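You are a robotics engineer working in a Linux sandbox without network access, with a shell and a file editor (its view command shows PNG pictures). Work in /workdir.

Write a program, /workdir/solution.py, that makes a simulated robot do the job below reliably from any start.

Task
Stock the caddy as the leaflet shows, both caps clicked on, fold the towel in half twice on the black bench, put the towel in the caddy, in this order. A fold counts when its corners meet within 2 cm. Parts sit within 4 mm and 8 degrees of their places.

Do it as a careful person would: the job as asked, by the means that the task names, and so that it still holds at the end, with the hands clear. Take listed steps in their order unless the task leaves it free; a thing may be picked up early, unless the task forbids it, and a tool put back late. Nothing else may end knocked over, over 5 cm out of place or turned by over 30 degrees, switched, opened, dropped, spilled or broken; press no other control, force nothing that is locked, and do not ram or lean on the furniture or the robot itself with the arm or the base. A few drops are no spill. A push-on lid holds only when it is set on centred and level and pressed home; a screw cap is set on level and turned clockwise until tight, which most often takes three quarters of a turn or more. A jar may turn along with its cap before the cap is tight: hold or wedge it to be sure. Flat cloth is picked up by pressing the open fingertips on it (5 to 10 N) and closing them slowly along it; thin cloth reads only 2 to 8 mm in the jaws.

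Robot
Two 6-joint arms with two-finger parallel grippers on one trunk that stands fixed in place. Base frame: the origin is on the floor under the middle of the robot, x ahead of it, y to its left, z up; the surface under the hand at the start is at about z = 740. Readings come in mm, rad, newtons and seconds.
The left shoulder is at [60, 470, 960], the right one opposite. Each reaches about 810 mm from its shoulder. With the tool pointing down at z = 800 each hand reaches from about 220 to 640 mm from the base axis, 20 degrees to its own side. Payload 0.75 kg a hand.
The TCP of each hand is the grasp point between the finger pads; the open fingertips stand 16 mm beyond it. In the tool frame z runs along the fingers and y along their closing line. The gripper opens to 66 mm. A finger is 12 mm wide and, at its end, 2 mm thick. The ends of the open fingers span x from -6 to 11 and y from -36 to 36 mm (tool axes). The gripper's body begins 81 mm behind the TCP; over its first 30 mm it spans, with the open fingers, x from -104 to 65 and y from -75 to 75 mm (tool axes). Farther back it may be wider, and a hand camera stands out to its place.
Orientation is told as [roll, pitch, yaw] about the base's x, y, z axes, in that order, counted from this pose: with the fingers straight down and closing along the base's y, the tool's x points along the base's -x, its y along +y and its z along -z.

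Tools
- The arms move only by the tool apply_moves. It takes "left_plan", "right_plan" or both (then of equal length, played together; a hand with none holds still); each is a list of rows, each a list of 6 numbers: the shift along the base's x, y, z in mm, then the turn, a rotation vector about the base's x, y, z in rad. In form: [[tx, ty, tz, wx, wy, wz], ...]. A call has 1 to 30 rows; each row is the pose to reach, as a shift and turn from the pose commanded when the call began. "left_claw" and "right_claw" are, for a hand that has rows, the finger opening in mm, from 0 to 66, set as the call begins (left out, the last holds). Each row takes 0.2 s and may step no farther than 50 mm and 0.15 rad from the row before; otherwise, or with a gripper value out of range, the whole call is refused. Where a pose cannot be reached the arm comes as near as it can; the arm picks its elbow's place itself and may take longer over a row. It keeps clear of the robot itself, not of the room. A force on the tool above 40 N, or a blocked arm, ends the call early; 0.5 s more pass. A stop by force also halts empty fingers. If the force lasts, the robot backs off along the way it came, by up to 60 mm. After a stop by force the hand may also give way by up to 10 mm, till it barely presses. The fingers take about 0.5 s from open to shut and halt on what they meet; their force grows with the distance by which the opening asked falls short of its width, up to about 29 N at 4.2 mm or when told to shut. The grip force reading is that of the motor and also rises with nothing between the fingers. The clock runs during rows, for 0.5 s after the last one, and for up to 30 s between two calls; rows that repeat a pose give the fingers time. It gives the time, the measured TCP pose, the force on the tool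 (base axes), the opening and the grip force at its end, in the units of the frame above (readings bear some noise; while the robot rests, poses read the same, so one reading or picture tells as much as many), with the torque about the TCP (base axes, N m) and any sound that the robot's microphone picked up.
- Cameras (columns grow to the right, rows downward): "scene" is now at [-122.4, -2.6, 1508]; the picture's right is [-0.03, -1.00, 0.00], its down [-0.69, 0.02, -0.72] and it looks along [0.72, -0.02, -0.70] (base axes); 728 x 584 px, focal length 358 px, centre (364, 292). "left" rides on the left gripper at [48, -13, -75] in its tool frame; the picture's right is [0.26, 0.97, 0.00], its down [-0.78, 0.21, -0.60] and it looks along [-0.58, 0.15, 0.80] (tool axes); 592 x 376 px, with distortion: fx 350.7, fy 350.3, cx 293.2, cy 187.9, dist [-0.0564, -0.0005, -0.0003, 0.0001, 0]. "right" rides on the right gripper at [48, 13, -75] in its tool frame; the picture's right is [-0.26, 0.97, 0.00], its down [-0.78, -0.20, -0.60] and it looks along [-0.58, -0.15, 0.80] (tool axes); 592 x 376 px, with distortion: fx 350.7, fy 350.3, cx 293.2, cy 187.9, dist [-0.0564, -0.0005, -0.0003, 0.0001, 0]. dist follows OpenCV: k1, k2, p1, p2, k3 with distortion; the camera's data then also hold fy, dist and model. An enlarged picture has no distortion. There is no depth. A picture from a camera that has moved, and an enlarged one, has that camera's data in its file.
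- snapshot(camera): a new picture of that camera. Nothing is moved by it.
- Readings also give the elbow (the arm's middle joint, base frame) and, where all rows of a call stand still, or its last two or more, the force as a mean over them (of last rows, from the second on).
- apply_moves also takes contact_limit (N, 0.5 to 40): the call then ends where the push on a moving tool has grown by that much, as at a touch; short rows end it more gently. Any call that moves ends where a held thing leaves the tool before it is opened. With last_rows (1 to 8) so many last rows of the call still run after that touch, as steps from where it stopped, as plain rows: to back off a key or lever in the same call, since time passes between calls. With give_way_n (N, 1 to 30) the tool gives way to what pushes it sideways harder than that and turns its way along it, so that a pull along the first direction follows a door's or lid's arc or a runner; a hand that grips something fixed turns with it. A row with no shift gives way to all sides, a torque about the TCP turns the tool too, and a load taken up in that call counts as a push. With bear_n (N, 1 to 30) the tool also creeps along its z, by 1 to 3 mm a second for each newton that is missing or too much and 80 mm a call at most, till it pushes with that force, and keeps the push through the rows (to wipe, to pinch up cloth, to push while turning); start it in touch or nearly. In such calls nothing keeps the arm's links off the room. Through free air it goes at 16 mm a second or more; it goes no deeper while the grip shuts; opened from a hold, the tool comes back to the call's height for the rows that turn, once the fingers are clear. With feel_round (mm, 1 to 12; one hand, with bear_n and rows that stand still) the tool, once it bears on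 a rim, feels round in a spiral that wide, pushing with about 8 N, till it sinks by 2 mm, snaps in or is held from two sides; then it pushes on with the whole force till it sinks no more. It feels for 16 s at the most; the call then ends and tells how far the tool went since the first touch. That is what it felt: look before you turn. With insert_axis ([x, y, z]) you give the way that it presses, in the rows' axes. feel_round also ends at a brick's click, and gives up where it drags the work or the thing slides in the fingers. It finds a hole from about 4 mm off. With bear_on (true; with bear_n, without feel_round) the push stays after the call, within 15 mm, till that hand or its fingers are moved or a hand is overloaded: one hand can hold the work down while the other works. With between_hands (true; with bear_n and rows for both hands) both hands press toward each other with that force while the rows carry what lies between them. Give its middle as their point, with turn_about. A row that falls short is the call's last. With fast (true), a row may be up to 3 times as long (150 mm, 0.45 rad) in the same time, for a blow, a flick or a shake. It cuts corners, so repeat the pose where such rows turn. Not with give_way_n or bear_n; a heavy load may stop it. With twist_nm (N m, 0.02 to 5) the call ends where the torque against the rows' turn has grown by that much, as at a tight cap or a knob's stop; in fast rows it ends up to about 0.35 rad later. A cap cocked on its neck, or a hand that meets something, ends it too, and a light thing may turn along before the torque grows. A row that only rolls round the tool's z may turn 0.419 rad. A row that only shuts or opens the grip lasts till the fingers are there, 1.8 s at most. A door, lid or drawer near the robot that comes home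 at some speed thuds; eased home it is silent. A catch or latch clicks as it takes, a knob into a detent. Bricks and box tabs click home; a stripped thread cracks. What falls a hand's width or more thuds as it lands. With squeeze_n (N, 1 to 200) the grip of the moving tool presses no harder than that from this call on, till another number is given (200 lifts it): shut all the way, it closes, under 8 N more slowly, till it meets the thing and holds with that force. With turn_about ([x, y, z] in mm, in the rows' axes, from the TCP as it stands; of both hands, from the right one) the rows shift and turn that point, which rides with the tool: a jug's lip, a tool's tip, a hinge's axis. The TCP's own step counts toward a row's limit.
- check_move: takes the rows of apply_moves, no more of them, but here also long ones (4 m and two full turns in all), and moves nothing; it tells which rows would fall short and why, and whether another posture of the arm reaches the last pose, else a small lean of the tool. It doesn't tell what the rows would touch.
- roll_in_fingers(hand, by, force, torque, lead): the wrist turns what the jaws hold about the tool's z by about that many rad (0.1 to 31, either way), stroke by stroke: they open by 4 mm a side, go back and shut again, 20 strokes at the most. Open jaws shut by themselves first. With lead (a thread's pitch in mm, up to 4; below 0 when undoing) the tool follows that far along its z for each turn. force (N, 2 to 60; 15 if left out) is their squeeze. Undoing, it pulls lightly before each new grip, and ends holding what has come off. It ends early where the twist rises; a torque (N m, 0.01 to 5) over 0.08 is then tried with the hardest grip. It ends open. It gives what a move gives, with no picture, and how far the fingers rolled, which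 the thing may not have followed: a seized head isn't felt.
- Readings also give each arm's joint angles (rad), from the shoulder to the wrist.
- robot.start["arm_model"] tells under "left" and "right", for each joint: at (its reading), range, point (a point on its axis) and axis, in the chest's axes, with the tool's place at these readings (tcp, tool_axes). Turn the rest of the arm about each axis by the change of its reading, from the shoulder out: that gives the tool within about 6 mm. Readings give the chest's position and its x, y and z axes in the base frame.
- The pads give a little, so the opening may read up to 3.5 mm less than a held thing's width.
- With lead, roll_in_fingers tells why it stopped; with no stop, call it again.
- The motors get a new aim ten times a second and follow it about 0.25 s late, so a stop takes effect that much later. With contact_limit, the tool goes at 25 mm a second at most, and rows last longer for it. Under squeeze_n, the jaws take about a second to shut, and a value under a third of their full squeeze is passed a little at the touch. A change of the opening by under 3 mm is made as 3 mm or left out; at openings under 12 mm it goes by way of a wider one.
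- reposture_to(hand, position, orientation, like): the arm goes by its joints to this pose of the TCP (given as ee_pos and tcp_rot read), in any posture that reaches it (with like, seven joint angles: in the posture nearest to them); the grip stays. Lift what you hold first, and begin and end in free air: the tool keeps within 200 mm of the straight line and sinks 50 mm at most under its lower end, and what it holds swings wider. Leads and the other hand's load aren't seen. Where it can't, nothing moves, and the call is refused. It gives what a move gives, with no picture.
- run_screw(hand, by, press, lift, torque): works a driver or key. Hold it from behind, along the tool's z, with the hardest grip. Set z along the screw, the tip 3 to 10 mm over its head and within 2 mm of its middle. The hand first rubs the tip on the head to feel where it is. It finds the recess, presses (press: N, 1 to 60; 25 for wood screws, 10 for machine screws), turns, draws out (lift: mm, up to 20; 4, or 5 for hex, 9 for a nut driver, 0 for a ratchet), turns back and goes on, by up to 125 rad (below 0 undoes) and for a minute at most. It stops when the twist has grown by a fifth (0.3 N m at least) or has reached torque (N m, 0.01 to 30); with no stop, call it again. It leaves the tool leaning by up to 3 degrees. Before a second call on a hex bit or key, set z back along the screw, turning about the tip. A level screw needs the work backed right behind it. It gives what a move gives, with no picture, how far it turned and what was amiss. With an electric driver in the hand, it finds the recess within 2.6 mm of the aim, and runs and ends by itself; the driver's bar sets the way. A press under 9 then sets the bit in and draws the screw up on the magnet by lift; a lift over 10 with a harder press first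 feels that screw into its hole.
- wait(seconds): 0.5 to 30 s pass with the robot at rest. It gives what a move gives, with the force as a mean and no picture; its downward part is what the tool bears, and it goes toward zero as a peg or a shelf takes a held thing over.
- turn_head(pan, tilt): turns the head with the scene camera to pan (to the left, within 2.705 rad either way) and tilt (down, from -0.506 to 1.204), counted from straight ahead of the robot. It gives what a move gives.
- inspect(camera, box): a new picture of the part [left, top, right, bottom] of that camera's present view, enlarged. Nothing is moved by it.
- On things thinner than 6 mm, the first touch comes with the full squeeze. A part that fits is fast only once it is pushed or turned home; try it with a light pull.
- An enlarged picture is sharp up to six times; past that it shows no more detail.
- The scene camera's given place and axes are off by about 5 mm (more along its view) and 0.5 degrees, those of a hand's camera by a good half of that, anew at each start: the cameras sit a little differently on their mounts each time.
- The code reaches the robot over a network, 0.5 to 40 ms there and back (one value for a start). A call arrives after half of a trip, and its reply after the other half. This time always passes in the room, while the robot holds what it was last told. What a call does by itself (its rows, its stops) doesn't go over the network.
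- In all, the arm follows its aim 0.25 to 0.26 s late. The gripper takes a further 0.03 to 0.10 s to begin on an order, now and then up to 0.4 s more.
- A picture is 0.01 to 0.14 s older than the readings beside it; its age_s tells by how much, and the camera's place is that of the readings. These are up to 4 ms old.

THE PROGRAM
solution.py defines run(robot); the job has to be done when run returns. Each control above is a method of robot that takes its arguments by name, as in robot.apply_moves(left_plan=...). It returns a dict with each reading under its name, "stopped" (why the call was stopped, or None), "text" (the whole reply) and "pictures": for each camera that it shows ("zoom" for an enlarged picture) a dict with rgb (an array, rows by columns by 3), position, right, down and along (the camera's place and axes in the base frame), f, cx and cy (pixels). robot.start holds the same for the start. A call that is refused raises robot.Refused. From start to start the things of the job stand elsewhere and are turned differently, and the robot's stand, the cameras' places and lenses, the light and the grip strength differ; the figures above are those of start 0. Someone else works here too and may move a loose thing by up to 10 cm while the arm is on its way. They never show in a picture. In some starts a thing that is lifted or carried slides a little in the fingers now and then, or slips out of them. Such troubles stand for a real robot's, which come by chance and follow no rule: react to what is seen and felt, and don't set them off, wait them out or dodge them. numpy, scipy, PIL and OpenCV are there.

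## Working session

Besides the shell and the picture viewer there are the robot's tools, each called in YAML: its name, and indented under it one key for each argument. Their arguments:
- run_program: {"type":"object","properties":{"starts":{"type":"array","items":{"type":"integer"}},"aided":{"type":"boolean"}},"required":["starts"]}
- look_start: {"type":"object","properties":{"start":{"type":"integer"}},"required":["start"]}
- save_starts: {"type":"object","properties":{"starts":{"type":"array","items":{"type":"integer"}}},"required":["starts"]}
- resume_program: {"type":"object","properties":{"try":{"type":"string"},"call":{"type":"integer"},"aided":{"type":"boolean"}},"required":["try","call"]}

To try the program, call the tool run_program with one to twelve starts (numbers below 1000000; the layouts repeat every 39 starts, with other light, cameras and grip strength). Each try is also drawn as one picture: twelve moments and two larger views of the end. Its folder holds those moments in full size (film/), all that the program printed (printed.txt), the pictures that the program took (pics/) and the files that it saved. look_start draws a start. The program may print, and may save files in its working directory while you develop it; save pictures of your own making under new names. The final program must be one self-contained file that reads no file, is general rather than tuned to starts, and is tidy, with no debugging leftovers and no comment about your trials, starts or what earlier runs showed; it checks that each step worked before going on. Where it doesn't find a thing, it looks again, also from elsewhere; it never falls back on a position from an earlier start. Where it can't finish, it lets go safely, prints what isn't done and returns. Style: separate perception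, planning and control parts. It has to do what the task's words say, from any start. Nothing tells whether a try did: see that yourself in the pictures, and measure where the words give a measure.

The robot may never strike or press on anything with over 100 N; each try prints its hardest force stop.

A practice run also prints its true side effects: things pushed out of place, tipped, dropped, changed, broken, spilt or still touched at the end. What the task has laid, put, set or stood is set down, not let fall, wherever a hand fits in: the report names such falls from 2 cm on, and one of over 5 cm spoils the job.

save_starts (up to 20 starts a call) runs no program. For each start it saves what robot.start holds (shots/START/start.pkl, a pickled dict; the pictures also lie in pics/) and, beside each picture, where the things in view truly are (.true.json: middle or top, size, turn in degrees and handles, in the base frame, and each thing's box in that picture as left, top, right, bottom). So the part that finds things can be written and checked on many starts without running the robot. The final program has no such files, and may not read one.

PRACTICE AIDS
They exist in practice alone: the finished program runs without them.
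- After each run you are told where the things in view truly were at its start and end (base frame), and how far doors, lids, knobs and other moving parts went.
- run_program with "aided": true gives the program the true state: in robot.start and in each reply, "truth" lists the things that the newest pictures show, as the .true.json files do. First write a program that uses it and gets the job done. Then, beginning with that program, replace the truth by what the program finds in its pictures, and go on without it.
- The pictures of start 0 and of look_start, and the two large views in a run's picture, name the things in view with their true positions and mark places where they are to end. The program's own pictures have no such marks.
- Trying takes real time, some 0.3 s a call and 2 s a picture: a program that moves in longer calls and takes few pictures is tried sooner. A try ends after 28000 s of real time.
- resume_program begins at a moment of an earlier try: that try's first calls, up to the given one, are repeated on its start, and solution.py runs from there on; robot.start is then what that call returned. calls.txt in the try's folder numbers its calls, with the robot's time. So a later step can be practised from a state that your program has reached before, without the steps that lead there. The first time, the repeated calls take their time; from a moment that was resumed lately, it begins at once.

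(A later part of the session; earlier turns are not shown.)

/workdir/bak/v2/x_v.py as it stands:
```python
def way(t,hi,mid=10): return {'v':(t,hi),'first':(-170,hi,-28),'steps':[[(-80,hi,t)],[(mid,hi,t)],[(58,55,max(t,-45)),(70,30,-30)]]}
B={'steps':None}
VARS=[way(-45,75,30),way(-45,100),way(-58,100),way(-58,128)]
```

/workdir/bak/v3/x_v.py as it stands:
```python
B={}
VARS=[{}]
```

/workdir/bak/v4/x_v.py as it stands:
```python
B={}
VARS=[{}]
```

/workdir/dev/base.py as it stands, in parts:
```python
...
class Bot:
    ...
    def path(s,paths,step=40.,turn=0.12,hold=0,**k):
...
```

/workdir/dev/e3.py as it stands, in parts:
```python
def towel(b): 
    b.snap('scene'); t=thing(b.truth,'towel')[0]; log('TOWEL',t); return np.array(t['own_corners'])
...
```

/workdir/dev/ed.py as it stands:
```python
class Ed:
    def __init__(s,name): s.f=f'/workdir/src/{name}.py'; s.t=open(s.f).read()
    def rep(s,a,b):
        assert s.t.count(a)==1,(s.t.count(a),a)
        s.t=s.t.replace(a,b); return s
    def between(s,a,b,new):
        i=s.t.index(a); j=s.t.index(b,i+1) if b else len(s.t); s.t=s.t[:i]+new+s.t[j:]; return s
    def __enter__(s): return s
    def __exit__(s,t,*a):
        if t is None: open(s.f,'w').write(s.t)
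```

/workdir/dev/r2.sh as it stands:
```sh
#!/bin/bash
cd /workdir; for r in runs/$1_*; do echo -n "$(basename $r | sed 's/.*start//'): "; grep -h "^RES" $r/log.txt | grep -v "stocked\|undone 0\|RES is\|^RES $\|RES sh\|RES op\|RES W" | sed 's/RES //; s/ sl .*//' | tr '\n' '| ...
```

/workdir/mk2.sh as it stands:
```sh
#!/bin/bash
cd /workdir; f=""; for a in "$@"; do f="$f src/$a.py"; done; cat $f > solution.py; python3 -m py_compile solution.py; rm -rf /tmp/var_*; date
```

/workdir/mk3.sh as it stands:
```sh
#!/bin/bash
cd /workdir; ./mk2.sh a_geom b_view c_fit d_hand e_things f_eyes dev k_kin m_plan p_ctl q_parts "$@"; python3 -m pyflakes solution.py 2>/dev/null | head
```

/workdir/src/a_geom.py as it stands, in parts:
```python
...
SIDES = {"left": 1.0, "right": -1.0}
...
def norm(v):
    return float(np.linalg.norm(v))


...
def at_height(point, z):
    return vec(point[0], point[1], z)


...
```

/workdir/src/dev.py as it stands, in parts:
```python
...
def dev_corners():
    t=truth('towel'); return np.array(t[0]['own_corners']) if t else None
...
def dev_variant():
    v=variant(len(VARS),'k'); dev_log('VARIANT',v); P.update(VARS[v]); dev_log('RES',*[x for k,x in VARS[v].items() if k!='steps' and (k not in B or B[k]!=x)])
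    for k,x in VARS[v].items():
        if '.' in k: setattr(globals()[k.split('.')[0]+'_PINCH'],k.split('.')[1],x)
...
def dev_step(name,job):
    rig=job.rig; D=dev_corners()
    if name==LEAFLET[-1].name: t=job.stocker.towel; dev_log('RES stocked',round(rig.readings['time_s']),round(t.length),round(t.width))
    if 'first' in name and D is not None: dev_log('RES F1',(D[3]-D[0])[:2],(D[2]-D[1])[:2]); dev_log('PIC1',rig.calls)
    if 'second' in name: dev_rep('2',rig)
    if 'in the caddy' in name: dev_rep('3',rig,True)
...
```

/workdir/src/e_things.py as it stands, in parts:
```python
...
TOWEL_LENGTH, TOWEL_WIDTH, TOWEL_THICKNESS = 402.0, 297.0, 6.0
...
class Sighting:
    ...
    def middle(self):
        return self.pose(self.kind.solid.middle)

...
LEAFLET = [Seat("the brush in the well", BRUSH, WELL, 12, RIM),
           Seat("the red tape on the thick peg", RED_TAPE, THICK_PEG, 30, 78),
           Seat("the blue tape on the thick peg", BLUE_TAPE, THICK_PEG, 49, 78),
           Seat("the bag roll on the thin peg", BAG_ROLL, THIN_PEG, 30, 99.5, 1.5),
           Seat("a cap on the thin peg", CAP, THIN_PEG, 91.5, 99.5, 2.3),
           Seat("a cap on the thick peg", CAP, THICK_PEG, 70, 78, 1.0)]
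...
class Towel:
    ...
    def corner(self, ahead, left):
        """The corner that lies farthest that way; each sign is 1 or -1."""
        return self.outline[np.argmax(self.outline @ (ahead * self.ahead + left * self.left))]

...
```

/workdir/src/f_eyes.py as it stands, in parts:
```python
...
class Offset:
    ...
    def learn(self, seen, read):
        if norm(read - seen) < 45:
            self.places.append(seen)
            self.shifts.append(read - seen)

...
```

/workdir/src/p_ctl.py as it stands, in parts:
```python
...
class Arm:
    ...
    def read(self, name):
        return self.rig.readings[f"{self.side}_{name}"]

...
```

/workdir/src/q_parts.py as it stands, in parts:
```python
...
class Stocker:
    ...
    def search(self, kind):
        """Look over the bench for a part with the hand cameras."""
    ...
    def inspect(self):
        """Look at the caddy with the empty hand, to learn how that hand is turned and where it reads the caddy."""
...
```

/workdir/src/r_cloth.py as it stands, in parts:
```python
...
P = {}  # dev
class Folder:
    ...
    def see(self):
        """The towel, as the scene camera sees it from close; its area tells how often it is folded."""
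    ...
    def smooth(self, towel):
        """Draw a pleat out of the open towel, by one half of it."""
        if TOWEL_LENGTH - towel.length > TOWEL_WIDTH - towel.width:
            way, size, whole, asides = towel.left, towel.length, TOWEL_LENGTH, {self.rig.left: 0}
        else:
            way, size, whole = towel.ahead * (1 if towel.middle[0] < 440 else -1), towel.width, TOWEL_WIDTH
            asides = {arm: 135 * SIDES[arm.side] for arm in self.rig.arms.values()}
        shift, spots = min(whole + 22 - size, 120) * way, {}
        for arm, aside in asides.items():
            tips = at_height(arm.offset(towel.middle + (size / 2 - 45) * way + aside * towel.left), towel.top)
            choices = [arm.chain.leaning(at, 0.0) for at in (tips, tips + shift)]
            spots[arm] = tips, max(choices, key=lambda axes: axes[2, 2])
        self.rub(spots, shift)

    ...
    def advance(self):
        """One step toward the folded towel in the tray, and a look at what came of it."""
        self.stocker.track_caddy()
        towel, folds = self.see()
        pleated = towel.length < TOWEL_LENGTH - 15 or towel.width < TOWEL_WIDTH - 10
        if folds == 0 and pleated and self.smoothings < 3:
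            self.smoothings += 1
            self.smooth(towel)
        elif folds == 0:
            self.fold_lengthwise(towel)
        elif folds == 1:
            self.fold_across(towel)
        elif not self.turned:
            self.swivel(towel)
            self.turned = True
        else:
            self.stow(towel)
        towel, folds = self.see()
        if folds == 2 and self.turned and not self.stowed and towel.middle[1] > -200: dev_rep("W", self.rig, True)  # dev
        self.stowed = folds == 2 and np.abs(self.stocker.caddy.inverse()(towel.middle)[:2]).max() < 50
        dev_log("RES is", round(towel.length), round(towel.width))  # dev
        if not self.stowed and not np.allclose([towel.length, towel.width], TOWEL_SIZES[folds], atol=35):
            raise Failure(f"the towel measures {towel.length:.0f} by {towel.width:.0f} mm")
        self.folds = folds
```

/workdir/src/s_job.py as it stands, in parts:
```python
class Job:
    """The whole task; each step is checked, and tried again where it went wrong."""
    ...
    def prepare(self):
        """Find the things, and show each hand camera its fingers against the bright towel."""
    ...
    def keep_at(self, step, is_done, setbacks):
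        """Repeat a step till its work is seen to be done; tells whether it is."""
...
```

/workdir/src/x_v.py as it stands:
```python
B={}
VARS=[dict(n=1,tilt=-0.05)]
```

run_program:
  starts: [3006,3,42,18,32,36,1,6,29,12,9,2]
  aided: true

```text
start 3006: the program ran to its end; ended at 111 s after 67 calls; force stops 0; side effects: none; picture: runs/087_start3006/film.png
truly, at the start (base frame, mm): round brush middle [304.0, 242.0, 768.0], turned -52.0 degrees; red tape roll middle [310.0, 378.0, 749.0], turned -46.0 degrees; blue tape roll middle [644.0, 268.0, 749.0], turned -20.0 degrees; waste bag roll middle [240.0, 462.0, 770.0], turned 151.0 degrees; peg cap middle [223.0, 308.0, 748.0], turned -29.0 degrees; peg cap middle [552.0, 327.0, 748.0], turned 95.0 degrees; towel middle [369.0, -27.0, 743.0], its own corners [[236.0, 195.0, 743.0], [201.0, -206.0, 743.0], [496.0, -241.0, 743.0], [531.0, 159.0, 743.0]], 100% lying open; black bench top [514.0, -30.0, 740.0], turned 0.0 degrees; caddy top [360.0, -375.0, 744.0], turned -90.0 degrees
truly, at the end (base frame, mm): round brush middle [342.0, 512.0, 768.0], turned -50.0 degrees; red tape roll middle [403.0, 514.0, 749.0], turned -46.0 degrees; blue tape roll middle [644.0, 268.0, 749.0], turned -20.0 degrees; waste bag roll middle [240.0, 462.0, 770.0], turned 151.0 degrees; peg cap middle [223.0, 308.0, 748.0], turned -29.0 degrees; peg cap middle [466.0, 514.0, 748.0], turned 96.0 degrees; towel middle [441.0, 152.0, 746.0], its own corners [[514.0, 358.0, 743.0], [494.0, -43.0, 743.0], [495.0, -52.0, 748.0], [522.0, 345.0, 749.0]], 53% lying open; black bench top [514.0, -30.0, 740.0], turned 0.0 degrees; caddy top [360.0, -375.0, 744.0], turned -90.0 degrees; caddy middle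 [398.0, -375.0, 790.0], turned -90.0 degrees

start 3: the program ran to its end; ended at 105 s after 65 calls; force stops 0; side effects: none; picture: runs/087_start3/film.png
truly, at the start (base frame, mm): round brush middle [304.0, 242.0, 768.0], turned -52.0 degrees; red tape roll middle [310.0, 378.0, 749.0], turned -46.0 degrees; blue tape roll middle [644.0, 268.0, 749.0], turned -20.0 degrees; waste bag roll middle [240.0, 462.0, 770.0], turned 151.0 degrees; peg cap middle [223.0, 308.0, 748.0], turned -29.0 degrees; peg cap middle [552.0, 327.0, 748.0], turned 95.0 degrees; towel middle [369.0, -27.0, 743.0], its own corners [[236.0, 195.0, 743.0], [201.0, -206.0, 743.0], [496.0, -241.0, 743.0], [531.0, 159.0, 743.0]], 100% lying open; black bench top [514.0, -30.0, 740.0], turned 0.0 degrees; caddy top [360.0, -375.0, 744.0], turned -90.0 degrees; caddy middle [398.0, -375.0, 790.0], turned -90.0 degrees
truly, at the end (base frame, mm): round brush middle [344.0, 514.0, 768.0], turned -51.0 degrees; red tape roll middle [403.0, 516.0, 749.0], turned -46.0 degrees; blue tape roll middle [644.0, 268.0, 749.0], turned -20.0 degrees; waste bag roll middle [240.0, 462.0, 770.0], turned 151.0 degrees; peg cap middle [223.0, 308.0, 748.0], turned -29.0 degrees; peg cap middle [468.0, 516.0, 748.0], turned 96.0 degrees; towel middle [445.0, 147.0, 746.0], its own corners [[518.0, 353.0, 743.0], [499.0, -48.0, 743.0], [501.0, -57.0, 748.0], [525.0, 340.0, 749.0]], 52% lying open; black bench top [514.0, -30.0, 740.0], turned 0.0 degrees; caddy top [360.0, -375.0, 744.0], turned -90.0 degrees; caddy middle [398.0, -375.0, 790.0], turned -90.0 degrees; leaflet middle [740.0, -407.0, 873.0], turned -91.0 degrees

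start 42: the program ran to its end; ended at 109 s after 65 calls; force stops 0; side effects: none; picture: runs/087_start42/film.png
truly, at the start (base frame, mm): round brush middle [304.0, 242.0, 768.0], turned -52.0 degrees; red tape roll middle [310.0, 378.0, 749.0], turned -46.0 degrees; blue tape roll middle [644.0, 268.0, 749.0], turned -20.0 degrees; waste bag roll middle [240.0, 462.0, 770.0], turned 151.0 degrees; peg cap middle [223.0, 308.0, 748.0], turned -29.0 degrees; peg cap middle [552.0, 327.0, 748.0], turned 95.0 degrees; towel middle [369.0, -27.0, 743.0], its own corners [[236.0, 195.0, 743.0], [201.0, -206.0, 743.0], [496.0, -241.0, 743.0], [531.0, 159.0, 743.0]], 100% lying open; black bench top [514.0, -30.0, 740.0], turned 0.0 degrees; caddy top [360.0, -375.0, 744.0], turned -90.0 degrees; caddy middle [398.0, -375.0, 790.0], turned -90.0 degrees
truly, at the end (base frame, mm): round brush middle [341.0, 512.0, 768.0], turned -50.0 degrees; red tape roll middle [406.0, 515.0, 749.0], turned -46.0 degrees; blue tape roll middle [644.0, 268.0, 749.0], turned -20.0 degrees; waste bag roll middle [240.0, 462.0, 770.0], turned 151.0 degrees; peg cap middle [223.0, 308.0, 748.0], turned -29.0 degrees; peg cap middle [466.0, 515.0, 748.0], turned 96.0 degrees; towel middle [453.0, 153.0, 746.0], its own corners [[523.0, 358.0, 743.0], [509.0, -43.0, 743.0], [510.0, -51.0, 748.0], [529.0, 347.0, 749.0]], 54% lying open; black bench top [514.0, -30.0, 740.0], turned 0.0 degrees; caddy top [360.0, -375.0, 744.0], turned -90.0 degrees; caddy middle [398.0, -375.0, 790.0], turned -90.0 degrees; leaflet middle [740.0, -407.0, 873.0], turned -91.0 degrees

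start 18: the program ran to its end; ended at 115 s after 69 calls; force stops 0; side effects: none; picture: runs/087_start18/film.png
truly, at the start (base frame, mm): round brush middle [349.0, 470.0, 768.0], turned -139.0 degrees; red tape roll middle [593.0, 269.0, 749.0], turned 174.0 degrees; blue tape roll middle [245.0, 227.0, 749.0], turned 11.0 degrees; waste bag roll middle [318.0, 216.0, 770.0], turned 42.0 degrees; peg cap middle [566.0, 190.0, 748.0], turned -123.0 degrees; peg cap middle [321.0, 313.0, 748.0], turned -5.0 degrees; towel middle [389.0, -21.0, 743.0], its own corners [[237.0, 188.0, 743.0], [238.0, -215.0, 743.0], [535.0, -224.0, 743.0], [534.0, 179.0, 743.0]], 100% lying open; black bench top [514.0, -30.0, 740.0], turned 0.0 degrees; caddy top [360.0, -375.0, 744.0], turned -90.0 degrees; caddy middle [398.0, -375.0, 790.0], turned -90.0 degrees; leaflet middle [721.0, -337.0, 873.0], turned -91.0 degrees
truly, at the end (base frame, mm): round brush middle [337.0, 453.0, 768.0], turned -84.0 degrees; red tape roll middle [593.0, 269.0, 749.0], turned 174.0 degrees; blue tape roll middle [245.0, 227.0, 749.0], turned 11.0 degrees; waste bag roll middle [350.0, 517.0, 770.0], turned 34.0 degrees; peg cap middle [491.0, 533.0, 748.0], turned 80.0 degrees; peg cap middle [470.0, 513.0, 757.0], turned 1.0 degrees; towel middle [432.0, 152.0, 746.0], its own corners [[495.0, 360.0, 743.0], [494.0, -40.0, 743.0], [495.0, -50.0, 748.0], [501.0, 350.0, 749.0]], 54% lying open; black bench top [514.0, -30.0, 740.0], turned 0.0 degrees; caddy top [360.0, -375.0, 744.0], turned -90.0 degrees; caddy middle [398.0, -375.0, 790.0], turned -90.0 degrees; leaflet middle [721.0, -337.0, 873.0], turned -91.0 degrees

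start 32: the program ran to its end; ended at 123 s after 73 calls; force stops 0; side effects: none; picture: runs/087_start32/film.png
truly, at the start (base frame, mm): round brush middle [355.0, 300.0, 768.0], turned -177.0 degrees; red tape roll middle [240.0, 232.0, 749.0], turned 104.0 degrees; blue tape roll middle [441.0, 380.0, 749.0], turned 118.0 degrees; waste bag roll middle [404.0, 223.0, 770.0], turned 135.0 degrees; peg cap middle [359.0, 405.0, 748.0], turned -56.0 degrees; peg cap middle [583.0, 207.0, 748.0], turned -145.0 degrees; towel middle [393.0, -95.0, 743.0], its own corners [[240.0, 113.0, 743.0], [242.0, -289.0, 743.0], [539.0, -297.0, 743.0], [537.0, 105.0, 743.0]], 100% lying open; black bench top [514.0, -80.0, 740.0], turned 0.0 degrees; caddy top [360.0, -425.0, 744.0], turned -90.0 degrees; caddy middle [398.0, -425.0, 790.0], turned -90.0 degrees
truly, at the end (base frame, mm): round brush middle [410.0, 516.0, 768.0], turned -170.0 degrees; red tape roll middle [240.0, 232.0, 749.0], turned 104.0 degrees; blue tape roll middle [464.0, 513.0, 749.0], turned 119.0 degrees; waste bag roll middle [347.0, 516.0, 770.0], turned 149.0 degrees; peg cap middle [521.0, 515.0, 748.0], turned -59.0 degrees; peg cap middle [590.0, 213.0, 748.0], turned -158.0 degrees; towel middle [439.0, 159.0, 746.0], its own corners [[504.0, 366.0, 743.0], [488.0, -34.0, 743.0], [493.0, -46.0, 747.0], [513.0, 352.0, 749.0]], 53% lying open; black bench top [514.0, -80.0, 740.0], turned 0.0 degrees; caddy top [360.0, -425.0, 744.0], turned -90.0 degrees; caddy middle [398.0, -425.0, 790.0], turned -90.0 degrees

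start 36: the program ran to its end; ended at 118 s after 69 calls; force stops 0; side effects: none; picture: runs/087_start36/film.png
truly, at the start (base frame, mm): round brush middle [288.0, 407.0, 768.0], turned -9.0 degrees; red tape roll middle [334.0, 327.0, 749.0], turned -116.0 degrees; blue tape roll middle [329.0, 232.0, 749.0], turned -76.0 degrees; waste bag roll middle [440.0, 351.0, 770.0], turned 137.0 degrees; peg cap middle [672.0, 186.0, 748.0], turned 80.0 degrees; peg cap middle [258.0, 285.0, 748.0], turned -100.0 degrees; towel middle [375.0, -35.0, 743.0], its own corners [[216.0, 169.0, 743.0], [229.0, -233.0, 743.0], [526.0, -233.0, 743.0], [513.0, 169.0, 743.0]], 100% lying open; black bench top [514.0, -30.0, 740.0], turned 0.0 degrees; caddy top [360.0, -375.0, 744.0], turned -90.0 degrees; caddy middle [398.0, -375.0, 790.0], turned -90.0 degrees
truly, at the end (base frame, mm): round brush middle [401.0, 516.0, 768.0], turned -9.0 degrees; red tape roll middle [463.0, 514.0, 749.0], turned -115.0 degrees; blue tape roll middle [524.0, 514.0, 749.0], turned -75.0 degrees; waste bag roll middle [346.0, 516.0, 770.0], turned 138.0 degrees; peg cap middle [672.0, 186.0, 748.0], turned 80.0 degrees; peg cap middle [258.0, 285.0, 748.0], turned -100.0 degrees; towel middle [440.0, 141.0, 746.0], its own corners [[494.0, 354.0, 743.0], [512.0, -46.0, 743.0], [506.0, -61.0, 746.0], [501.0, 339.0, 749.0]], 53% lying open; black bench top [514.0, -30.0, 740.0], turned 0.0 degrees; caddy top [360.0, -375.0, 744.0], turned -90.0 degrees; caddy middle [398.0, -375.0, 790.0], turned -90.0 degrees; leaflet middle [715.0, -346.0, 873.0], turned -90.0 degrees

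start 1: the program ran to its end; ended at 108 s after 67 calls; force stops 0; side effects: none; picture: runs/087_start1/film.png
truly, at the start (base frame, mm): round brush middle [244.0, 275.0, 768.0], turned 168.0 degrees; red tape roll middle [540.0, 407.0, 749.0], turned -113.0 degrees; blue tape roll middle [335.0, 242.0, 749.0], turned -109.0 degrees; waste bag roll middle [310.0, 405.0, 770.0], turned 28.0 degrees; peg cap middle [614.0, 235.0, 748.0], turned -56.0 degrees; peg cap middle [620.0, 350.0, 748.0], turned 21.0 degrees; towel middle [419.0, -24.0, 743.0], its own corners [[274.0, 190.0, 743.0], [261.0, -212.0, 743.0], [557.0, -231.0, 743.0], [571.0, 170.0, 743.0]], 100% lying open; black bench top [514.0, -30.0, 740.0], turned 0.0 degrees; caddy top [360.0, -375.0, 744.0], turned -90.0 degrees; caddy middle [398.0, -375.0, 790.0], turned -90.0 degrees
truly, at the end (base frame, mm): round brush middle [244.0, 275.0, 768.0], turned 168.0 degrees; red tape roll middle [408.0, 515.0, 749.0], turned -114.0 degrees; blue tape roll middle [464.0, 515.0, 749.0], turned -109.0 degrees; waste bag roll middle [343.0, 513.0, 770.0], turned 28.0 degrees; peg cap middle [614.0, 235.0, 748.0], turned -56.0 degrees; peg cap middle [620.0, 350.0, 748.0], turned 21.0 degrees; towel middle [447.0, 149.0, 746.0], its own corners [[504.0, 359.0, 743.0], [511.0, -41.0, 743.0], [514.0, -53.0, 747.0], [512.0, 348.0, 749.0]], 52% lying open; black bench top [514.0, -30.0, 740.0], turned 0.0 degrees; caddy top [360.0, -375.0, 744.0], turned -90.0 degrees; caddy middle [398.0, -375.0, 790.0], turned -90.0 degrees; leaflet middle [713.0, -358.0, 873.0], turned -93.0 degrees

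start 6: the program ran to its end; ended at 111 s after 67 calls; force stops 0; side effects: none; picture: runs/087_start6/film.png
truly, at the start (base frame, mm): round brush middle [699.0, 375.0, 768.0], turned -165.0 degrees; red tape roll middle [469.0, 461.0, 749.0], turned -81.0 degrees; blue tape roll middle [371.0, 435.0, 749.0], turned -178.0 degrees; waste bag roll middle [388.0, 283.0, 770.0], turned -157.0 degrees; peg cap middle [521.0, 365.0, 748.0], turned -179.0 degrees; peg cap middle [519.0, 273.0, 748.0], turned -126.0 degrees; towel middle [546.0, 5.0, 743.0], its own corners [[395.0, 214.0, 743.0], [394.0, -188.0, 743.0], [691.0, -198.0, 743.0], [691.0, 204.0, 743.0]], 100% lying open; black bench top [664.0, -30.0, 740.0], turned 0.0 degrees; caddy top [510.0, -375.0, 744.0], turned -90.0 degrees
truly, at the end (base frame, mm): round brush middle [699.0, 375.0, 768.0], turned -165.0 degrees; red tape roll middle [469.0, 452.0, 749.0], turned -83.0 degrees; blue tape roll middle [371.0, 435.0, 749.0], turned -178.0 degrees; waste bag roll middle [348.0, 515.0, 770.0], turned -155.0 degrees; peg cap middle [405.0, 516.0, 748.0], turned -179.0 degrees; peg cap middle [466.0, 518.0, 748.0], turned -128.0 degrees; towel middle [468.0, 161.0, 746.0], its own corners [[527.0, 370.0, 743.0], [529.0, -32.0, 743.0], [531.0, -42.0, 748.0], [533.0, 359.0, 749.0]], 53% lying open; black bench top [664.0, -30.0, 740.0], turned 0.0 degrees; caddy top [510.0, -375.0, 744.0], turned -90.0 degrees; caddy middle [548.0, -375.0, 790.0], turned -90.0 degrees

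start 29: the program ran to its end; ended at 109 s after 66 calls; force stops 0; side effects: none; picture: runs/087_start29/film.png
truly, at the start (base frame, mm): round brush middle [705.0, 365.0, 768.0], turned -7.0 degrees; red tape roll middle [392.0, 317.0, 749.0], turned -15.0 degrees; blue tape roll middle [491.0, 342.0, 749.0], turned 130.0 degrees; waste bag roll middle [706.0, 205.0, 770.0], turned 45.0 degrees; peg cap middle [445.0, 459.0, 748.0], turned -48.0 degrees; peg cap middle [409.0, 246.0, 748.0], turned 16.0 degrees; towel middle [528.0, -31.0, 743.0], its own corners [[379.0, 180.0, 743.0], [374.0, -222.0, 743.0], [670.0, -236.0, 743.0], [676.0, 166.0, 743.0]], 100% lying open; black bench top [664.0, -30.0, 740.0], turned 0.0 degrees; caddy top [510.0, -375.0, 744.0], turned -90.0 degrees
truly, at the end (base frame, mm): round brush middle [705.0, 365.0, 768.0], turned -7.0 degrees; red tape roll middle [346.0, 515.0, 749.0], turned -15.0 degrees; blue tape roll middle [407.0, 516.0, 749.0], turned 130.0 degrees; waste bag roll middle [706.0, 205.0, 770.0], turned 45.0 degrees; peg cap middle [445.0, 459.0, 748.0], turned -48.0 degrees; peg cap middle [464.0, 516.0, 748.0], turned 15.0 degrees; towel middle [466.0, 162.0, 746.0], its own corners [[535.0, 368.0, 743.0], [524.0, -32.0, 743.0], [524.0, -41.0, 748.0], [537.0, 358.0, 749.0]], 53% lying open; black bench top [664.0, -30.0, 740.0], turned 0.0 degrees; caddy top [510.0, -375.0, 744.0], turned -90.0 degrees; caddy middle [548.0, -375.0, 790.0], turned -90.0 degrees

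start 12: the program ran to its end; ended at 118 s after 70 calls; force stops 0; side effects: none; picture: runs/087_start12/film.png
truly, at the start (base frame, mm): round brush middle [458.0, 405.0, 768.0], turned 3.0 degrees; red tape roll middle [364.0, 427.0, 749.0], turned -58.0 degrees; blue tape roll middle [367.0, 337.0, 749.0], turned -120.0 degrees; waste bag roll middle [699.0, 206.0, 770.0], turned 132.0 degrees; peg cap middle [619.0, 348.0, 748.0], turned -80.0 degrees; peg cap middle [559.0, 253.0, 748.0], turned -177.0 degrees; towel middle [540.0, -32.0, 743.0], its own corners [[376.0, 168.0, 743.0], [398.0, -233.0, 743.0], [695.0, -226.0, 743.0], [673.0, 175.0, 743.0]], 100% lying open; black bench top [614.0, -30.0, 740.0], turned 0.0 degrees; caddy top [460.0, -375.0, 744.0], turned -90.0 degrees; caddy middle [498.0, -375.0, 790.0], turned -90.0 degrees
truly, at the end (base frame, mm): round brush middle [347.0, 516.0, 768.0], turned 3.0 degrees; red tape roll middle [405.0, 517.0, 749.0], turned -58.0 degrees; blue tape roll middle [465.0, 517.0, 749.0], turned -121.0 degrees; waste bag roll middle [699.0, 206.0, 770.0], turned 132.0 degrees; peg cap middle [619.0, 348.0, 748.0], turned -80.0 degrees; peg cap middle [531.0, 518.0, 748.0], turned -177.0 degrees; towel middle [437.0, 148.0, 746.0], its own corners [[505.0, 355.0, 743.0], [500.0, -44.0, 743.0], [498.0, -56.0, 747.0], [509.0, 344.0, 749.0]], 54% lying open; black bench top [614.0, -30.0, 740.0], turned 0.0 degrees; caddy top [460.0, -375.0, 744.0], turned -90.0 degrees; caddy middle [498.0, -375.0, 790.0], turned -90.0 degrees

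start 9: the program ran to its end; ended at 97 s after 61 calls; force stops 0; side effects: none; picture: runs/087_start9/film.png
truly, at the start (base frame, mm): round brush middle [609.0, 299.0, 768.0], turned 67.0 degrees; red tape roll middle [354.0, 438.0, 749.0], turned -143.0 degrees; blue tape roll middle [387.0, 243.0, 749.0], turned 163.0 degrees; waste bag roll middle [280.0, 439.0, 770.0], turned -11.0 degrees; peg cap middle [248.0, 339.0, 748.0], turned 49.0 degrees; peg cap middle [434.0, 389.0, 748.0], turned -149.0 degrees; towel middle [452.0, -9.0, 743.0], its own corners [[294.0, 196.0, 743.0], [305.0, -206.0, 743.0], [602.0, -208.0, 743.0], [591.0, 194.0, 743.0]], 100% lying open; black bench top [514.0, -30.0, 740.0], turned 0.0 degrees; caddy top [360.0, -375.0, 744.0], turned -90.0 degrees; caddy middle [398.0, -375.0, 790.0], turned -90.0 degrees
truly, at the end (base frame, mm): round brush middle [609.0, 299.0, 768.0], turned 67.0 degrees; red tape roll middle [354.0, 438.0, 749.0], turned -143.0 degrees; blue tape roll middle [346.0, 515.0, 749.0], turned 163.0 degrees; waste bag roll middle [280.0, 439.0, 770.0], turned -11.0 degrees; peg cap middle [248.0, 339.0, 748.0], turned 49.0 degrees; peg cap middle [406.0, 514.0, 748.0], turned -151.0 degrees; towel middle [440.0, 156.0, 746.0], its own corners [[498.0, 366.0, 743.0], [507.0, -35.0, 743.0], [510.0, -44.0, 748.0], [506.0, 355.0, 749.0]], 54% lying open; black bench top [514.0, -30.0, 740.0], turned 0.0 degrees; caddy top [360.0, -375.0, 744.0], turned -90.0 degrees; caddy middle [398.0, -375.0, 790.0], turned -90.0 degrees

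start 2: the program ran to its end; ended at 122 s after 71 calls; force stops 0; side effects: none; picture: runs/087_start2/film.png
truly, at the start (base frame, mm): round brush middle [382.0, 295.0, 768.0], turned -23.0 degrees; red tape roll middle [591.0, 273.0, 749.0], turned -155.0 degrees; blue tape roll middle [672.0, 181.0, 749.0], turned -140.0 degrees; waste bag roll middle [428.0, 358.0, 770.0], turned 84.0 degrees; peg cap middle [426.0, 180.0, 748.0], turned -177.0 degrees; peg cap middle [278.0, 208.0, 748.0], turned 72.0 degrees; towel middle [439.0, -71.0, 743.0], its own corners [[287.0, 138.0, 743.0], [288.0, -265.0, 743.0], [585.0, -274.0, 743.0], [584.0, 129.0, 743.0]], 100% lying open; black bench top [564.0, -80.0, 740.0], turned 0.0 degrees; caddy top [410.0, -425.0, 744.0], turned -90.0 degrees; caddy middle [448.0, -425.0, 790.0], turned -90.0 degrees
truly, at the end (base frame, mm): round brush middle [403.0, 516.0, 768.0], turned -24.0 degrees; red tape roll middle [591.0, 273.0, 749.0], turned -155.0 degrees; blue tape roll middle [672.0, 181.0, 749.0], turned -140.0 degrees; waste bag roll middle [346.0, 515.0, 770.0], turned 84.0 degrees; peg cap middle [469.0, 517.0, 748.0], turned -177.0 degrees; peg cap middle [524.0, 516.0, 748.0], turned 65.0 degrees; towel middle [432.0, 158.0, 746.0], its own corners [[496.0, 367.0, 743.0], [484.0, -34.0, 743.0], [485.0, -47.0, 746.0], [506.0, 351.0, 749.0]], 54% lying open; black bench top [564.0, -80.0, 740.0], turned 0.0 degrees; caddy top [410.0, -425.0, 744.0], turned -90.0 degrees; caddy middle [448.0, -425.0, 790.0], turned -90.0 degrees
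```

```bash
cd /workdir; dev/r2.sh 087 | cut -c1-200; sed -i 's/tilt=0.0/tilt=-0.05/' src/x_v.py; ./mk3.sh r_cloth x_v s_job x_k x_q
```

```text
1: 1 0|draw 416 L 26 -23 R 26 -21 ops 3.9 7.2|F1 [8,-11] [3,-12]|
12: 1 0|draw 536 L 26 -20 R 24 -21 ops 4.3 7.8|F1 [4,-11] [-2,-12]|
18: 1 0|draw 386 L 25 -18 R 23 -25 ops 6.2 4.3|F1 [6,-10] [1,-10]|
2: 1 0|draw 436 L 23 -24 R 24 -20 ops 4.3 4.6|F1 [10,-16] [1,-13]|
29: 1 0|draw 525 L 22 -19 R 24 -23 ops 7.4 6.2|F1 [2,-10] [0,-9]|
3: 1 0|draw 366 L 20 -24 R 25 -20 ops 5.1 3.9|F1 [7,-13] [2,-9]|
3006: 1 0|draw 366 L 18 -23 R 25 -19 ops 5.8 4|F1 [8,-13] [1,-9]|
32: 1 0|draw 390 L 26 -19 R 21 -20 ops 8 4|F1 [9,-14] [5,-12]|
36: 1 0|draw 371 L 23 -26 R 24 -22 ops 4.2 8.6|F1 [7,-15] [-6,-15]|
42: 1 0|draw 366 L 27 -19 R 24 -24 ops 3.9 4.1|F1 [6,-11] [1,-8]|
6: 1 0|draw 543 L 24 -22 R 22 -23 ops 4.5 9|F1 [6,-11] [2,-10]|
9: 1 0|draw 448 L 24 -24 R 24 -23 ops 4.2 4.6|F1 [8,-11] [3,-9]|
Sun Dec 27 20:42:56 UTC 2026
```

```bash
cd /workdir && sed -n '/^class Towel/,/^class [A-S]/p' src/e_things.py | head -120; grep -n "def hide_stand" -A16 src/e_things.py
```

```text
class Towel:
    """The outline of the towel, lying so many layers thick."""

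    def __init__(self, view, layers=1, base=BENCH):
        pixels = largest_outline(towel_tint(view) > 0.5)
        if pixels is None:
            raise Failure("the towel is not to be seen")
        self.top = base + layers * TOWEL_THICKNESS
        outline = view.at_level(pixels, self.top)
        outward = np.cross(np.roll(outline, -6, 0) - np.roll(outline, 6, 0), UP)
        outward *= np.sign(((outline - outline.mean(0)) * outward).sum())
        facing = ((view.eye - outline) * outward).sum(1) > 0
        outline[facing] = view.at_level(pixels[facing], base + 1.5)
        self.outline = outline * [1, 1, 0] + self.top * UP
        self.sighted = in_plain_sight(view, pixels)
        self.polygon = np.float32(self.outline[:, :2])
        self.area = cv2.contourArea(self.polygon)
        middle, lengthwise, self.length, self.width = enclosing_box(self.outline)
        self.middle = at_height(middle, self.top)
        self.left = max([lengthwise, -lengthwise, np.cross(UP, lengthwise), np.cross(lengthwise, UP)], key=lambda v: v[1])
        self.ahead = np.cross(self.left, UP)

    def corner(self, ahead, left):
        """The corner that lies farthest that way; each sign is 1 or -1."""
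        return self.outline[np.argmax(self.outline @ (ahead * self.ahead + left * self.left))]

    def midway(self, a, b):
        """The point halfway along a short edge, from its near corner to its far one, and its direction there.

        Where the robot's stand hides the near corner, the way is measured from the far one.
        """
        first, last = (int(np.linalg.norm(self.outline - corner, axis=1).argmin()) for corner in (a, b))
        ring, count = np.roll(self.outline, -first, 0), (last - first) % len(self.outline)
        run = ring[:count + 1] if count < len(ring) / 2 else np.roll(ring, -1, 0)[count - 1:][::-1]
        run = run[np.linspace(0, len(run) - 1, 9).astype(int)]
        marks = np.r_[0, np.cumsum(np.linalg.norm(np.diff(run, axis=0), axis=1))]
        whole = TOWEL_WIDTH if a[0] < STAND_SHADOW else marks[-1]
        before, middle, after = (vec(*(np.interp(share * whole, marks + whole - marks[-1], column) for column in run.T))
                                 for share in (0.25, 0.5, 0.75))
        return middle, unit(after - before)

    def depth(self, point, bridged=False):
        """How far inside the outline a point lies, below 0 outside; bridged leaves out the notches that parts make."""
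        polygon = cv2.convexHull(self.polygon) if bridged else self.polygon
        return cv2.pointPolygonTest(polygon, (float(point[0]), float(point[1])), True)

    def edge(self, point, way, half_width=10.0, span=40.0):
        """Where the line that runs this way through a point near the edge crosses it."""
        offsets = self.outline - point
        near = self.sighted & (np.abs(offsets @ np.cross(UP, way)) < half_width) & (np.abs(offsets @ way) < span)
        if near.sum() < 4:
            raise Failure("the towel's edge is not where it should be")
        return at_height(point + np.median(offsets[near] @ way) * way, self.top)


124:def hide_stand(view):
125-    """Blank the robot's stand, which hides the near strip of the bench from the scene camera."""
126-    corners = [(x, y, STAND_TOP) for x, y in ((60, -700), (STAND_FRONT - 7, -700), (STAND_FRONT - 7, 700), (60, 700))]
127-    cv2.fillPoly(view.hidden, [np.int32(view.project(corners))], 1.0)
128-
129-
130-def patches(view, kind):
131-    """Middles of the patches that have about this kind's colour and size."""
132-    size = 2 * kind.solid.radius * max(kind.solid.height, kind.solid.radius)
133-    mask = cv2.morphologyEx(np.uint8(kind.mask(view) & (view.hidden == 0)), cv2.MORPH_OPEN, np.ones((3, 3), np.uint8))
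134-    _, _, stats, centres = cv2.connectedComponentsWithStats(mask)
135-    middles = view.at_level(centres[1:] + 0.5, BENCH + 0.6 * kind.solid.height)
136-    return [middle for middle, area in zip(middles, stats[1:, cv2.CC_STAT_AREA])
137-            if 0.12 * size < area / view.scale(middle) ** 2 < 4 * size]
138-
139-
140-def find_parts(view, kind, ground):
```

```bash
cd /workdir && python3 - <<'P'
import glob,re,ast,numpy as np
R=[]
for f in sorted(glob.glob('runs/0[78]*/log.txt')):
    s=int(f.split('start')[1].split('/')[0])%39
    for l in open(f):
        if l.startswith('towel [') and 'true [[' in l:
            c=np.array([ast.literal_eval(x) for x in re.findall(r'\[[-\d., ]*\]',l.split('corners')[1].split('true')[0])]); T=np.array(ast.literal_eval(l.split('true ')[1]))[:,:2]
            d=lambda A,i,j:np.linalg.norm(A[i]-A[j])
            if d(T,0,3)>200 and d(T,0,1)>300: R.append([s,d(c,0,3),d(c,1,2),d(c,0,1),d(c,2,3),d(T,0,3),d(T,1,2),d(T,0,1),d(T,2,3)])
R=np.array(R); np.set_printoptions(precision=0,suppress=True,linewidth=200)
flat=(R[:,5:7].min(1)>293)&(R[:,7:].min(1)>398)
print(len(R),flat.sum()); print(np.percentile(R[flat,1:5],[0,2,10,50,100],axis=0))
print(R[flat&(R[:,1:3].min(1)<287)]); print(R[~flat])
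P
```

```text
204 192
[[286. 274. 393. 389.]
 [286. 275. 393. 389.]
 [292. 287. 398. 394.]
 [294. 294. 401. 398.]
 [303. 302. 408. 405.]]
[[  3. 295. 275. 401. 398. 297. 297. 403. 402.]
 [ 37. 286. 287. 393. 389. 297. 297. 402. 401.]
 [ 37. 286. 287. 393. 389. 297. 297. 402. 401.]
 [ 37. 286. 287. 393. 389. 297. 297. 402. 401.]
 [ 37. 286. 287. 393. 389. 297. 297. 402. 401.]
 [  3. 294. 277. 401. 397. 297. 297. 403. 402.]
 [  3. 295. 275. 401. 398. 297. 297. 403. 402.]
 [  3. 294. 277. 401. 397. 297. 297. 403. 402.]
 [  3. 295. 275. 401. 398. 297. 297. 403. 402.]
 [ 37. 286. 287. 393. 389. 297. 297. 402. 401.]
 [ 37. 286. 287. 393. 389. 297. 297. 402. 401.]
 [  3. 295. 275. 401. 398. 297. 297. 403. 402.]
 [  3. 294. 277. 401. 397. 297. 297. 403. 402.]
 [ 37. 286. 287. 393. 389. 297. 297. 402. 401.]
 [ 37. 286. 287. 393. 389. 297. 297. 402. 401.]
 [  3. 295. 276. 400. 398. 297. 297. 403. 402.]
 [  3. 300. 279. 407. 404. 297. 297. 403. 402.]
 [  3. 294. 277. 401. 397. 297. 297. 403. 402.]
 [  3. 295. 275. 401. 398. 297. 297. 403. 402.]
 [  3. 300. 279. 407. 404. 297. 297. 403. 402.]
 [  3. 300. 279. 407. 404. 297. 297. 403. 402.]
 [  3. 290. 274. 400. 394. 297. 297. 403. 402.]
 [  3. 292. 274. 400. 394. 297. 297. 403. 402.]]
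[[  9. 253. 263. 404. 391. 253. 261. 400. 392.]
 [  9. 290. 298. 402. 391. 288. 295. 400. 392.]
 [  9. 290. 297. 402. 392. 288. 295. 400. 392.]
 [ 23. 276. 291. 401. 396. 281. 298. 403. 400.]
 [ 23. 276. 291. 401. 396. 281. 298. 403. 400.]
 [ 15. 290. 291. 318. 394. 296. 297. 321. 402.]
 [ 12. 298. 267. 403. 394. 297. 267. 403. 398.]
 [ 31. 300. 293. 397. 381. 298. 272. 399. 379.]
 [ 23. 278. 298. 405. 398. 277. 298. 403. 398.]
 [ 23. 278. 298. 405. 398. 277. 298. 403. 398.]
 [  3. 291. 247. 399. 394. 294. 249. 401. 399.]
 [  3. 298. 253. 406. 404. 296. 253. 401. 401.]]
```

```bash
cd /workdir && python3 - <<'P'
import sys
sys.path.insert(0,'dev')
from ed import Ed
with Ed('e_things') as e:
    e.rep('''    def midway(self, a, b):''','''    def shortfall(self):
        """How much shorter than they should be the open towel's long and short edges lie, at the worst."""
        length = min(norm(self.corner(end, 1) - self.corner(end, -1)) for end in (1, -1))
        width = min(norm(self.corner(1, side) - self.corner(-1, side)) for side in (1, -1))
        return TOWEL_LENGTH - length, TOWEL_WIDTH - width

    def midway(self, a, b):''')
with Ed('r_cloth') as e:
    e.between('''        if TOWEL_LENGTH - towel.length > TOWEL_WIDTH - towel.width:''','''        for arm, aside in asides.items():''','''        lengthwise, across = towel.shortfall()
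        if lengthwise > across:
            way, size, asides = towel.left, towel.length, {self.rig.left: 0}
        else:
            way, size = towel.ahead * (1 if towel.middle[0] < 440 else -1), towel.width
            asides = {arm: 135 * SIDES[arm.side] for arm in self.rig.arms.values()}
        shift, spots = min(max(lengthwise, across) + 22, 120) * way, {}
''')
    e.rep('''        pleated = towel.length < TOWEL_LENGTH - 15 or towel.width < TOWEL_WIDTH - 10
        if folds == 0 and pleated and self.smoothings < 3:''','''        if folds == 0 and max(towel.shortfall()) > 16 and self.smoothings < 3:''')
P
cat > src/x_h.py <<'E'
def run(robot):
    dev_variant()
    job=Job(robot); rig,st,fo=job.rig,job.stocker,job.folder
    st.filled=list(LEAFLET)
    job.prepare(); t=fo.see()[0]; C=dev_corners(); d=at_height(C.mean(0)-np.mean([t.corner(a,b) for a in(1,-1) for b in(1,-1)],0),0)
    for a in rig.arms.values(): a.offset.learn(t.middle,t.middle+d)
    st.inspect()
    steps=[("the towel's first fold", fo.advance, lambda: fo.folds >= 1, 3),("the towel's second fold", fo.advance, lambda: fo.folds >= 2, 3),("the towel in the caddy", fo.advance, lambda: fo.stowed, 3)][:P.get('n',3)]
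    while steps and job.keep_at(*steps[0][1:]):
        dev_step(steps[0][0], job); steps.pop(0)
E
cat > src/x_v.py <<'E'
B={}
VARS=[{}]
E
./mk3.sh r_cloth x_v s_job x_h
```

```text
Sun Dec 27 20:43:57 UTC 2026
```

resume_program:
  try: "084_start3006"
  call: 410
  aided: true

```text
start 3006: the program ran to its end; ended at 616 s after 131 calls; force stops 0; side effects: none; picture: runs/088_start3006/film.png
truly, at the start (base frame, mm): round brush middle [304.0, 242.0, 768.0], turned -52.0 degrees; red tape roll middle [310.0, 378.0, 749.0], turned -46.0 degrees; blue tape roll middle [644.0, 268.0, 749.0], turned -20.0 degrees; waste bag roll middle [240.0, 462.0, 770.0], turned 151.0 degrees; peg cap middle [223.0, 308.0, 748.0], turned -29.0 degrees; peg cap middle [552.0, 327.0, 748.0], turned 95.0 degrees; towel middle [369.0, -27.0, 743.0], its own corners [[236.0, 195.0, 743.0], [201.0, -206.0, 743.0], [496.0, -241.0, 743.0], [531.0, 159.0, 743.0]], 100% lying open; black bench top [514.0, -30.0, 740.0], turned 0.0 degrees; caddy top [360.0, -375.0, 744.0], turned -90.0 degrees
truly, at the end (base frame, mm): round brush middle [518.0, -305.0, 780.0], turned -115.0 degrees; red tape roll middle [521.0, -380.0, 779.0], turned -139.0 degrees; blue tape roll middle [522.0, -381.0, 798.0], turned -113.0 degrees; waste bag roll middle [522.0, -450.0, 800.0], turned 31.0 degrees; peg cap middle [523.0, -451.0, 840.0], turned -152.0 degrees; peg cap middle [521.0, -381.0, 818.0], turned -1.0 degrees; towel middle [352.0, -395.0, 758.0], its own corners [[280.0, -311.0, 765.0], [285.0, -310.0, 747.0], [287.0, -301.0, 752.0], [292.0, -279.0, 766.0]], 26% lying open; black bench top [514.0, -30.0, 740.0], turned 0.0 degrees; caddy top [359.0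, -380.0, 744.0], turned -89.0 degrees; caddy middle [397.0, -379.0, 790.0], turned -89.0 degrees; leaflet middle [740.0, -407.0, 873.0], turned -91.0 degrees
```

```bash
cd /workdir; grep "RES\|^towel" runs/088_start3006/log.txt | cut -c1-250
```

```text
RES
towel [365.7, -31.7, 746.0] 411.4 306.1 0.96 corners [226.4, 182.8] [224.2, -223.4] [476.7, -244.0] [523.5, 157.2] true [[226.0, 182.0, 743.0], [224.0, -219.0, 743.0], [476.0, -241.0, 743.0], [521.0, 157.0, 743.0]]
towel [365.5, -31.7, 746.0] 410.8 306.5 0.96 corners [226.4, 182.8] [224.2, -223.4] [476.7, -244.0] [523.5, 157.2] true [[226.0, 182.0, 743.0], [224.0, -219.0, 743.0], [476.0, -241.0, 743.0], [521.0, 157.0, 743.0]]
towel [419.7, -31.3, 746.0] 408.6 312.0 1.0 corners [290.9, 188.8] [248.5, -210.5] [538.9, -243.7] [583.9, 147.6] true [[289.0, 188.0, 743.0], [248.0, -208.0, 743.0], [537.0, -240.0, 743.0], [580.0, 148.0, 743.0]]
RES is 409 312
towel [419.7, -31.4, 746.0] 408.6 312.0 1.0 corners [290.9, 188.7] [248.5, -210.6] [538.9, -243.8] [583.9, 147.5] true [[289.0, 188.0, 743.0], [248.0, -208.0, 743.0], [537.0, -240.0, 743.0], [580.0, 148.0, 743.0]]
RES sh -1.6 0.5
RES op 5.4 4.0
towel [446.7, 157.4, 752.0] 411.4 159.5 0.48 corners [379.9, 361.7] [355.0, -41.3] [497.9, -50.6] [528.8, 349.2] true [[518.0, 359.0, 743.0], [496.0, -41.0, 743.0], [496.0, -49.0, 748.0], [525.0, 347.0, 749.0]]
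RES is 411 160
RES F1 [7.0, -12.0] [0.0, -8.0]
towel [446.7, 157.4, 752.0] 411.4 159.5 0.48 corners [380.8, 361.8] [355.0, -41.3] [497.9, -50.6] [528.8, 349.2] true [[518.0, 359.0, 743.0], [496.0, -41.0, 743.0], [496.0, -49.0, 748.0], [525.0, 347.0, 749.0]]
RES op 6.1
towel [441.5, 65.8, 764.0] 232.6 153.6 0.25 corners [380.0, 170.3] [355.2, -19.7] [495.9, -59.1] [513.5, 169.4] true [[498.0, -17.0, 763.0], [498.0, -22.0, 743.0], [498.0, -30.0, 748.0], [485.0, -57.0, 752.0]]
RES is 233 154
RES 2 42 [[0.0, 5.0], [0.0, -8.0], [-13.0, -35.0]]
towel [441.5, 65.8, 764.0] 232.5 153.6 0.25 corners [380.0, 170.3] [355.2, -19.7] [495.9, -59.1] [513.5, 169.4] true [[498.0, -17.0, 763.0], [498.0, -22.0, 743.0], [498.0, -30.0, 748.0], [485.0, -57.0, 752.0]]
towel [444.9, 82.1, 764.0] 241.2 153.2 0.24 corners [406.5, 207.2] [351.7, -17.4] [493.0, -32.2] [538.8, 136.9] true [[390.0, 170.0, 762.0], [393.0, 177.0, 743.0], [394.0, 185.0, 748.0], [411.0, 209.0, 753.0]]
RES W 44 [[3.0, 7.0], [-1.0, -8.0], [-18.0, -32.0]]
RES is 241 153
towel [444.9, 82.1, 764.0] 241.2 153.2 0.24 corners [406.5, 207.2] [351.7, -17.4] [493.0, -32.2] [538.8, 136.9] true [[390.0, 170.0, 762.0], [393.0, 177.0, 743.0], [394.0, 185.0, 748.0], [411.0, 209.0, 753.0]]
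RES op 8.6
towel [362.0, -405.7, 764.0] 217.5 162.1 0.23 corners [304.2, -292.8] [274.8, -486.6] [433.6, -490.7] [438.6, -314.4] true [[280.0, -311.0, 765.0], [285.0, -310.0, 747.0], [287.0, -301.0, 752.0], [292.0, -279.0, 766.0]]
RES is 217 162
RES 3 34 [[5.0, 1.0], [-2.0, -9.0], [-7.0, -31.0]]
```

```bash
cd /workdir && cat > dev/endp.py <<'P'
import glob,re,ast,sys,numpy as np
rows=[]
for f in sorted(sum([glob.glob(f'/workdir/runs/{n}*/log.txt') for n in sys.argv[1:]],[])):
    L=open(f).read().split('\n'); s=int(f.split('start')[1].split('/')[0])
    F=[i for i,x in enumerate(L) if x.startswith('RES F1')]; G=[i for i,x in enumerate(L) if x.startswith('RES 2 ')]
    if not F or not G: continue
    f1=[ast.literal_eval(x) for x in re.findall(r'\[.*?\]',L[F[0]])]; g=np.array(ast.literal_eval(L[G[0]][L[G[0]].index('[['):]))
    P=[i for i in range(F[0],G[0]) if L[i].startswith('pressed')]
    i=P[-1]; ops=[float(re.search(r' op (\S+)',L[j])[1]) for j in (i+1,i+2,i+3)]
    st=ast.literal_eval(L[i][8:]); pos=lambda x:np.array(ast.literal_eval(re.search(r'L (\[.*?\])',x)[1]))
    rows.append((ops[2],ops[0],ops[1],g[2][1]-g[0][1]+f1[0][1],g[2][0]-g[0][0]-f1[0][0],f1[0][1],st,(pos(L[i+1])-pos(L[i-1])).round(1).tolist(),pos(L[i-1]).round().tolist(),len(P),f.split('/')[-2]))
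for r in sorted(rows):
    if r[0]<6.6 or r[0]>8.2 or abs(r[3]+22)>4: print(*r)
R=np.array([r[:5] for r in rows]); print(len(R))
for lo,hi in((5,6.2),(6.2,6.6),(6.6,7),(7,7.5),(7.5,8),(8,12)):
    m=(R[:,0]>=lo)&(R[:,0]<hi); print(lo,m.sum(),R[m].mean(0).round(1),R[m].std(0).round(1))
P
python3 dev/endp.py 075 077 079 081 082 084 088
```

```text
Traceback (most recent call last):
  File "/workdir/dev/endp.py", line 9, in <module>
    i=P[-1]; ops=[float(re.search(r' op (\S+)',L[j])[1]) for j in (i+1,i+2,i+3)]
      ~^^^^
IndexError: list index out of range
```

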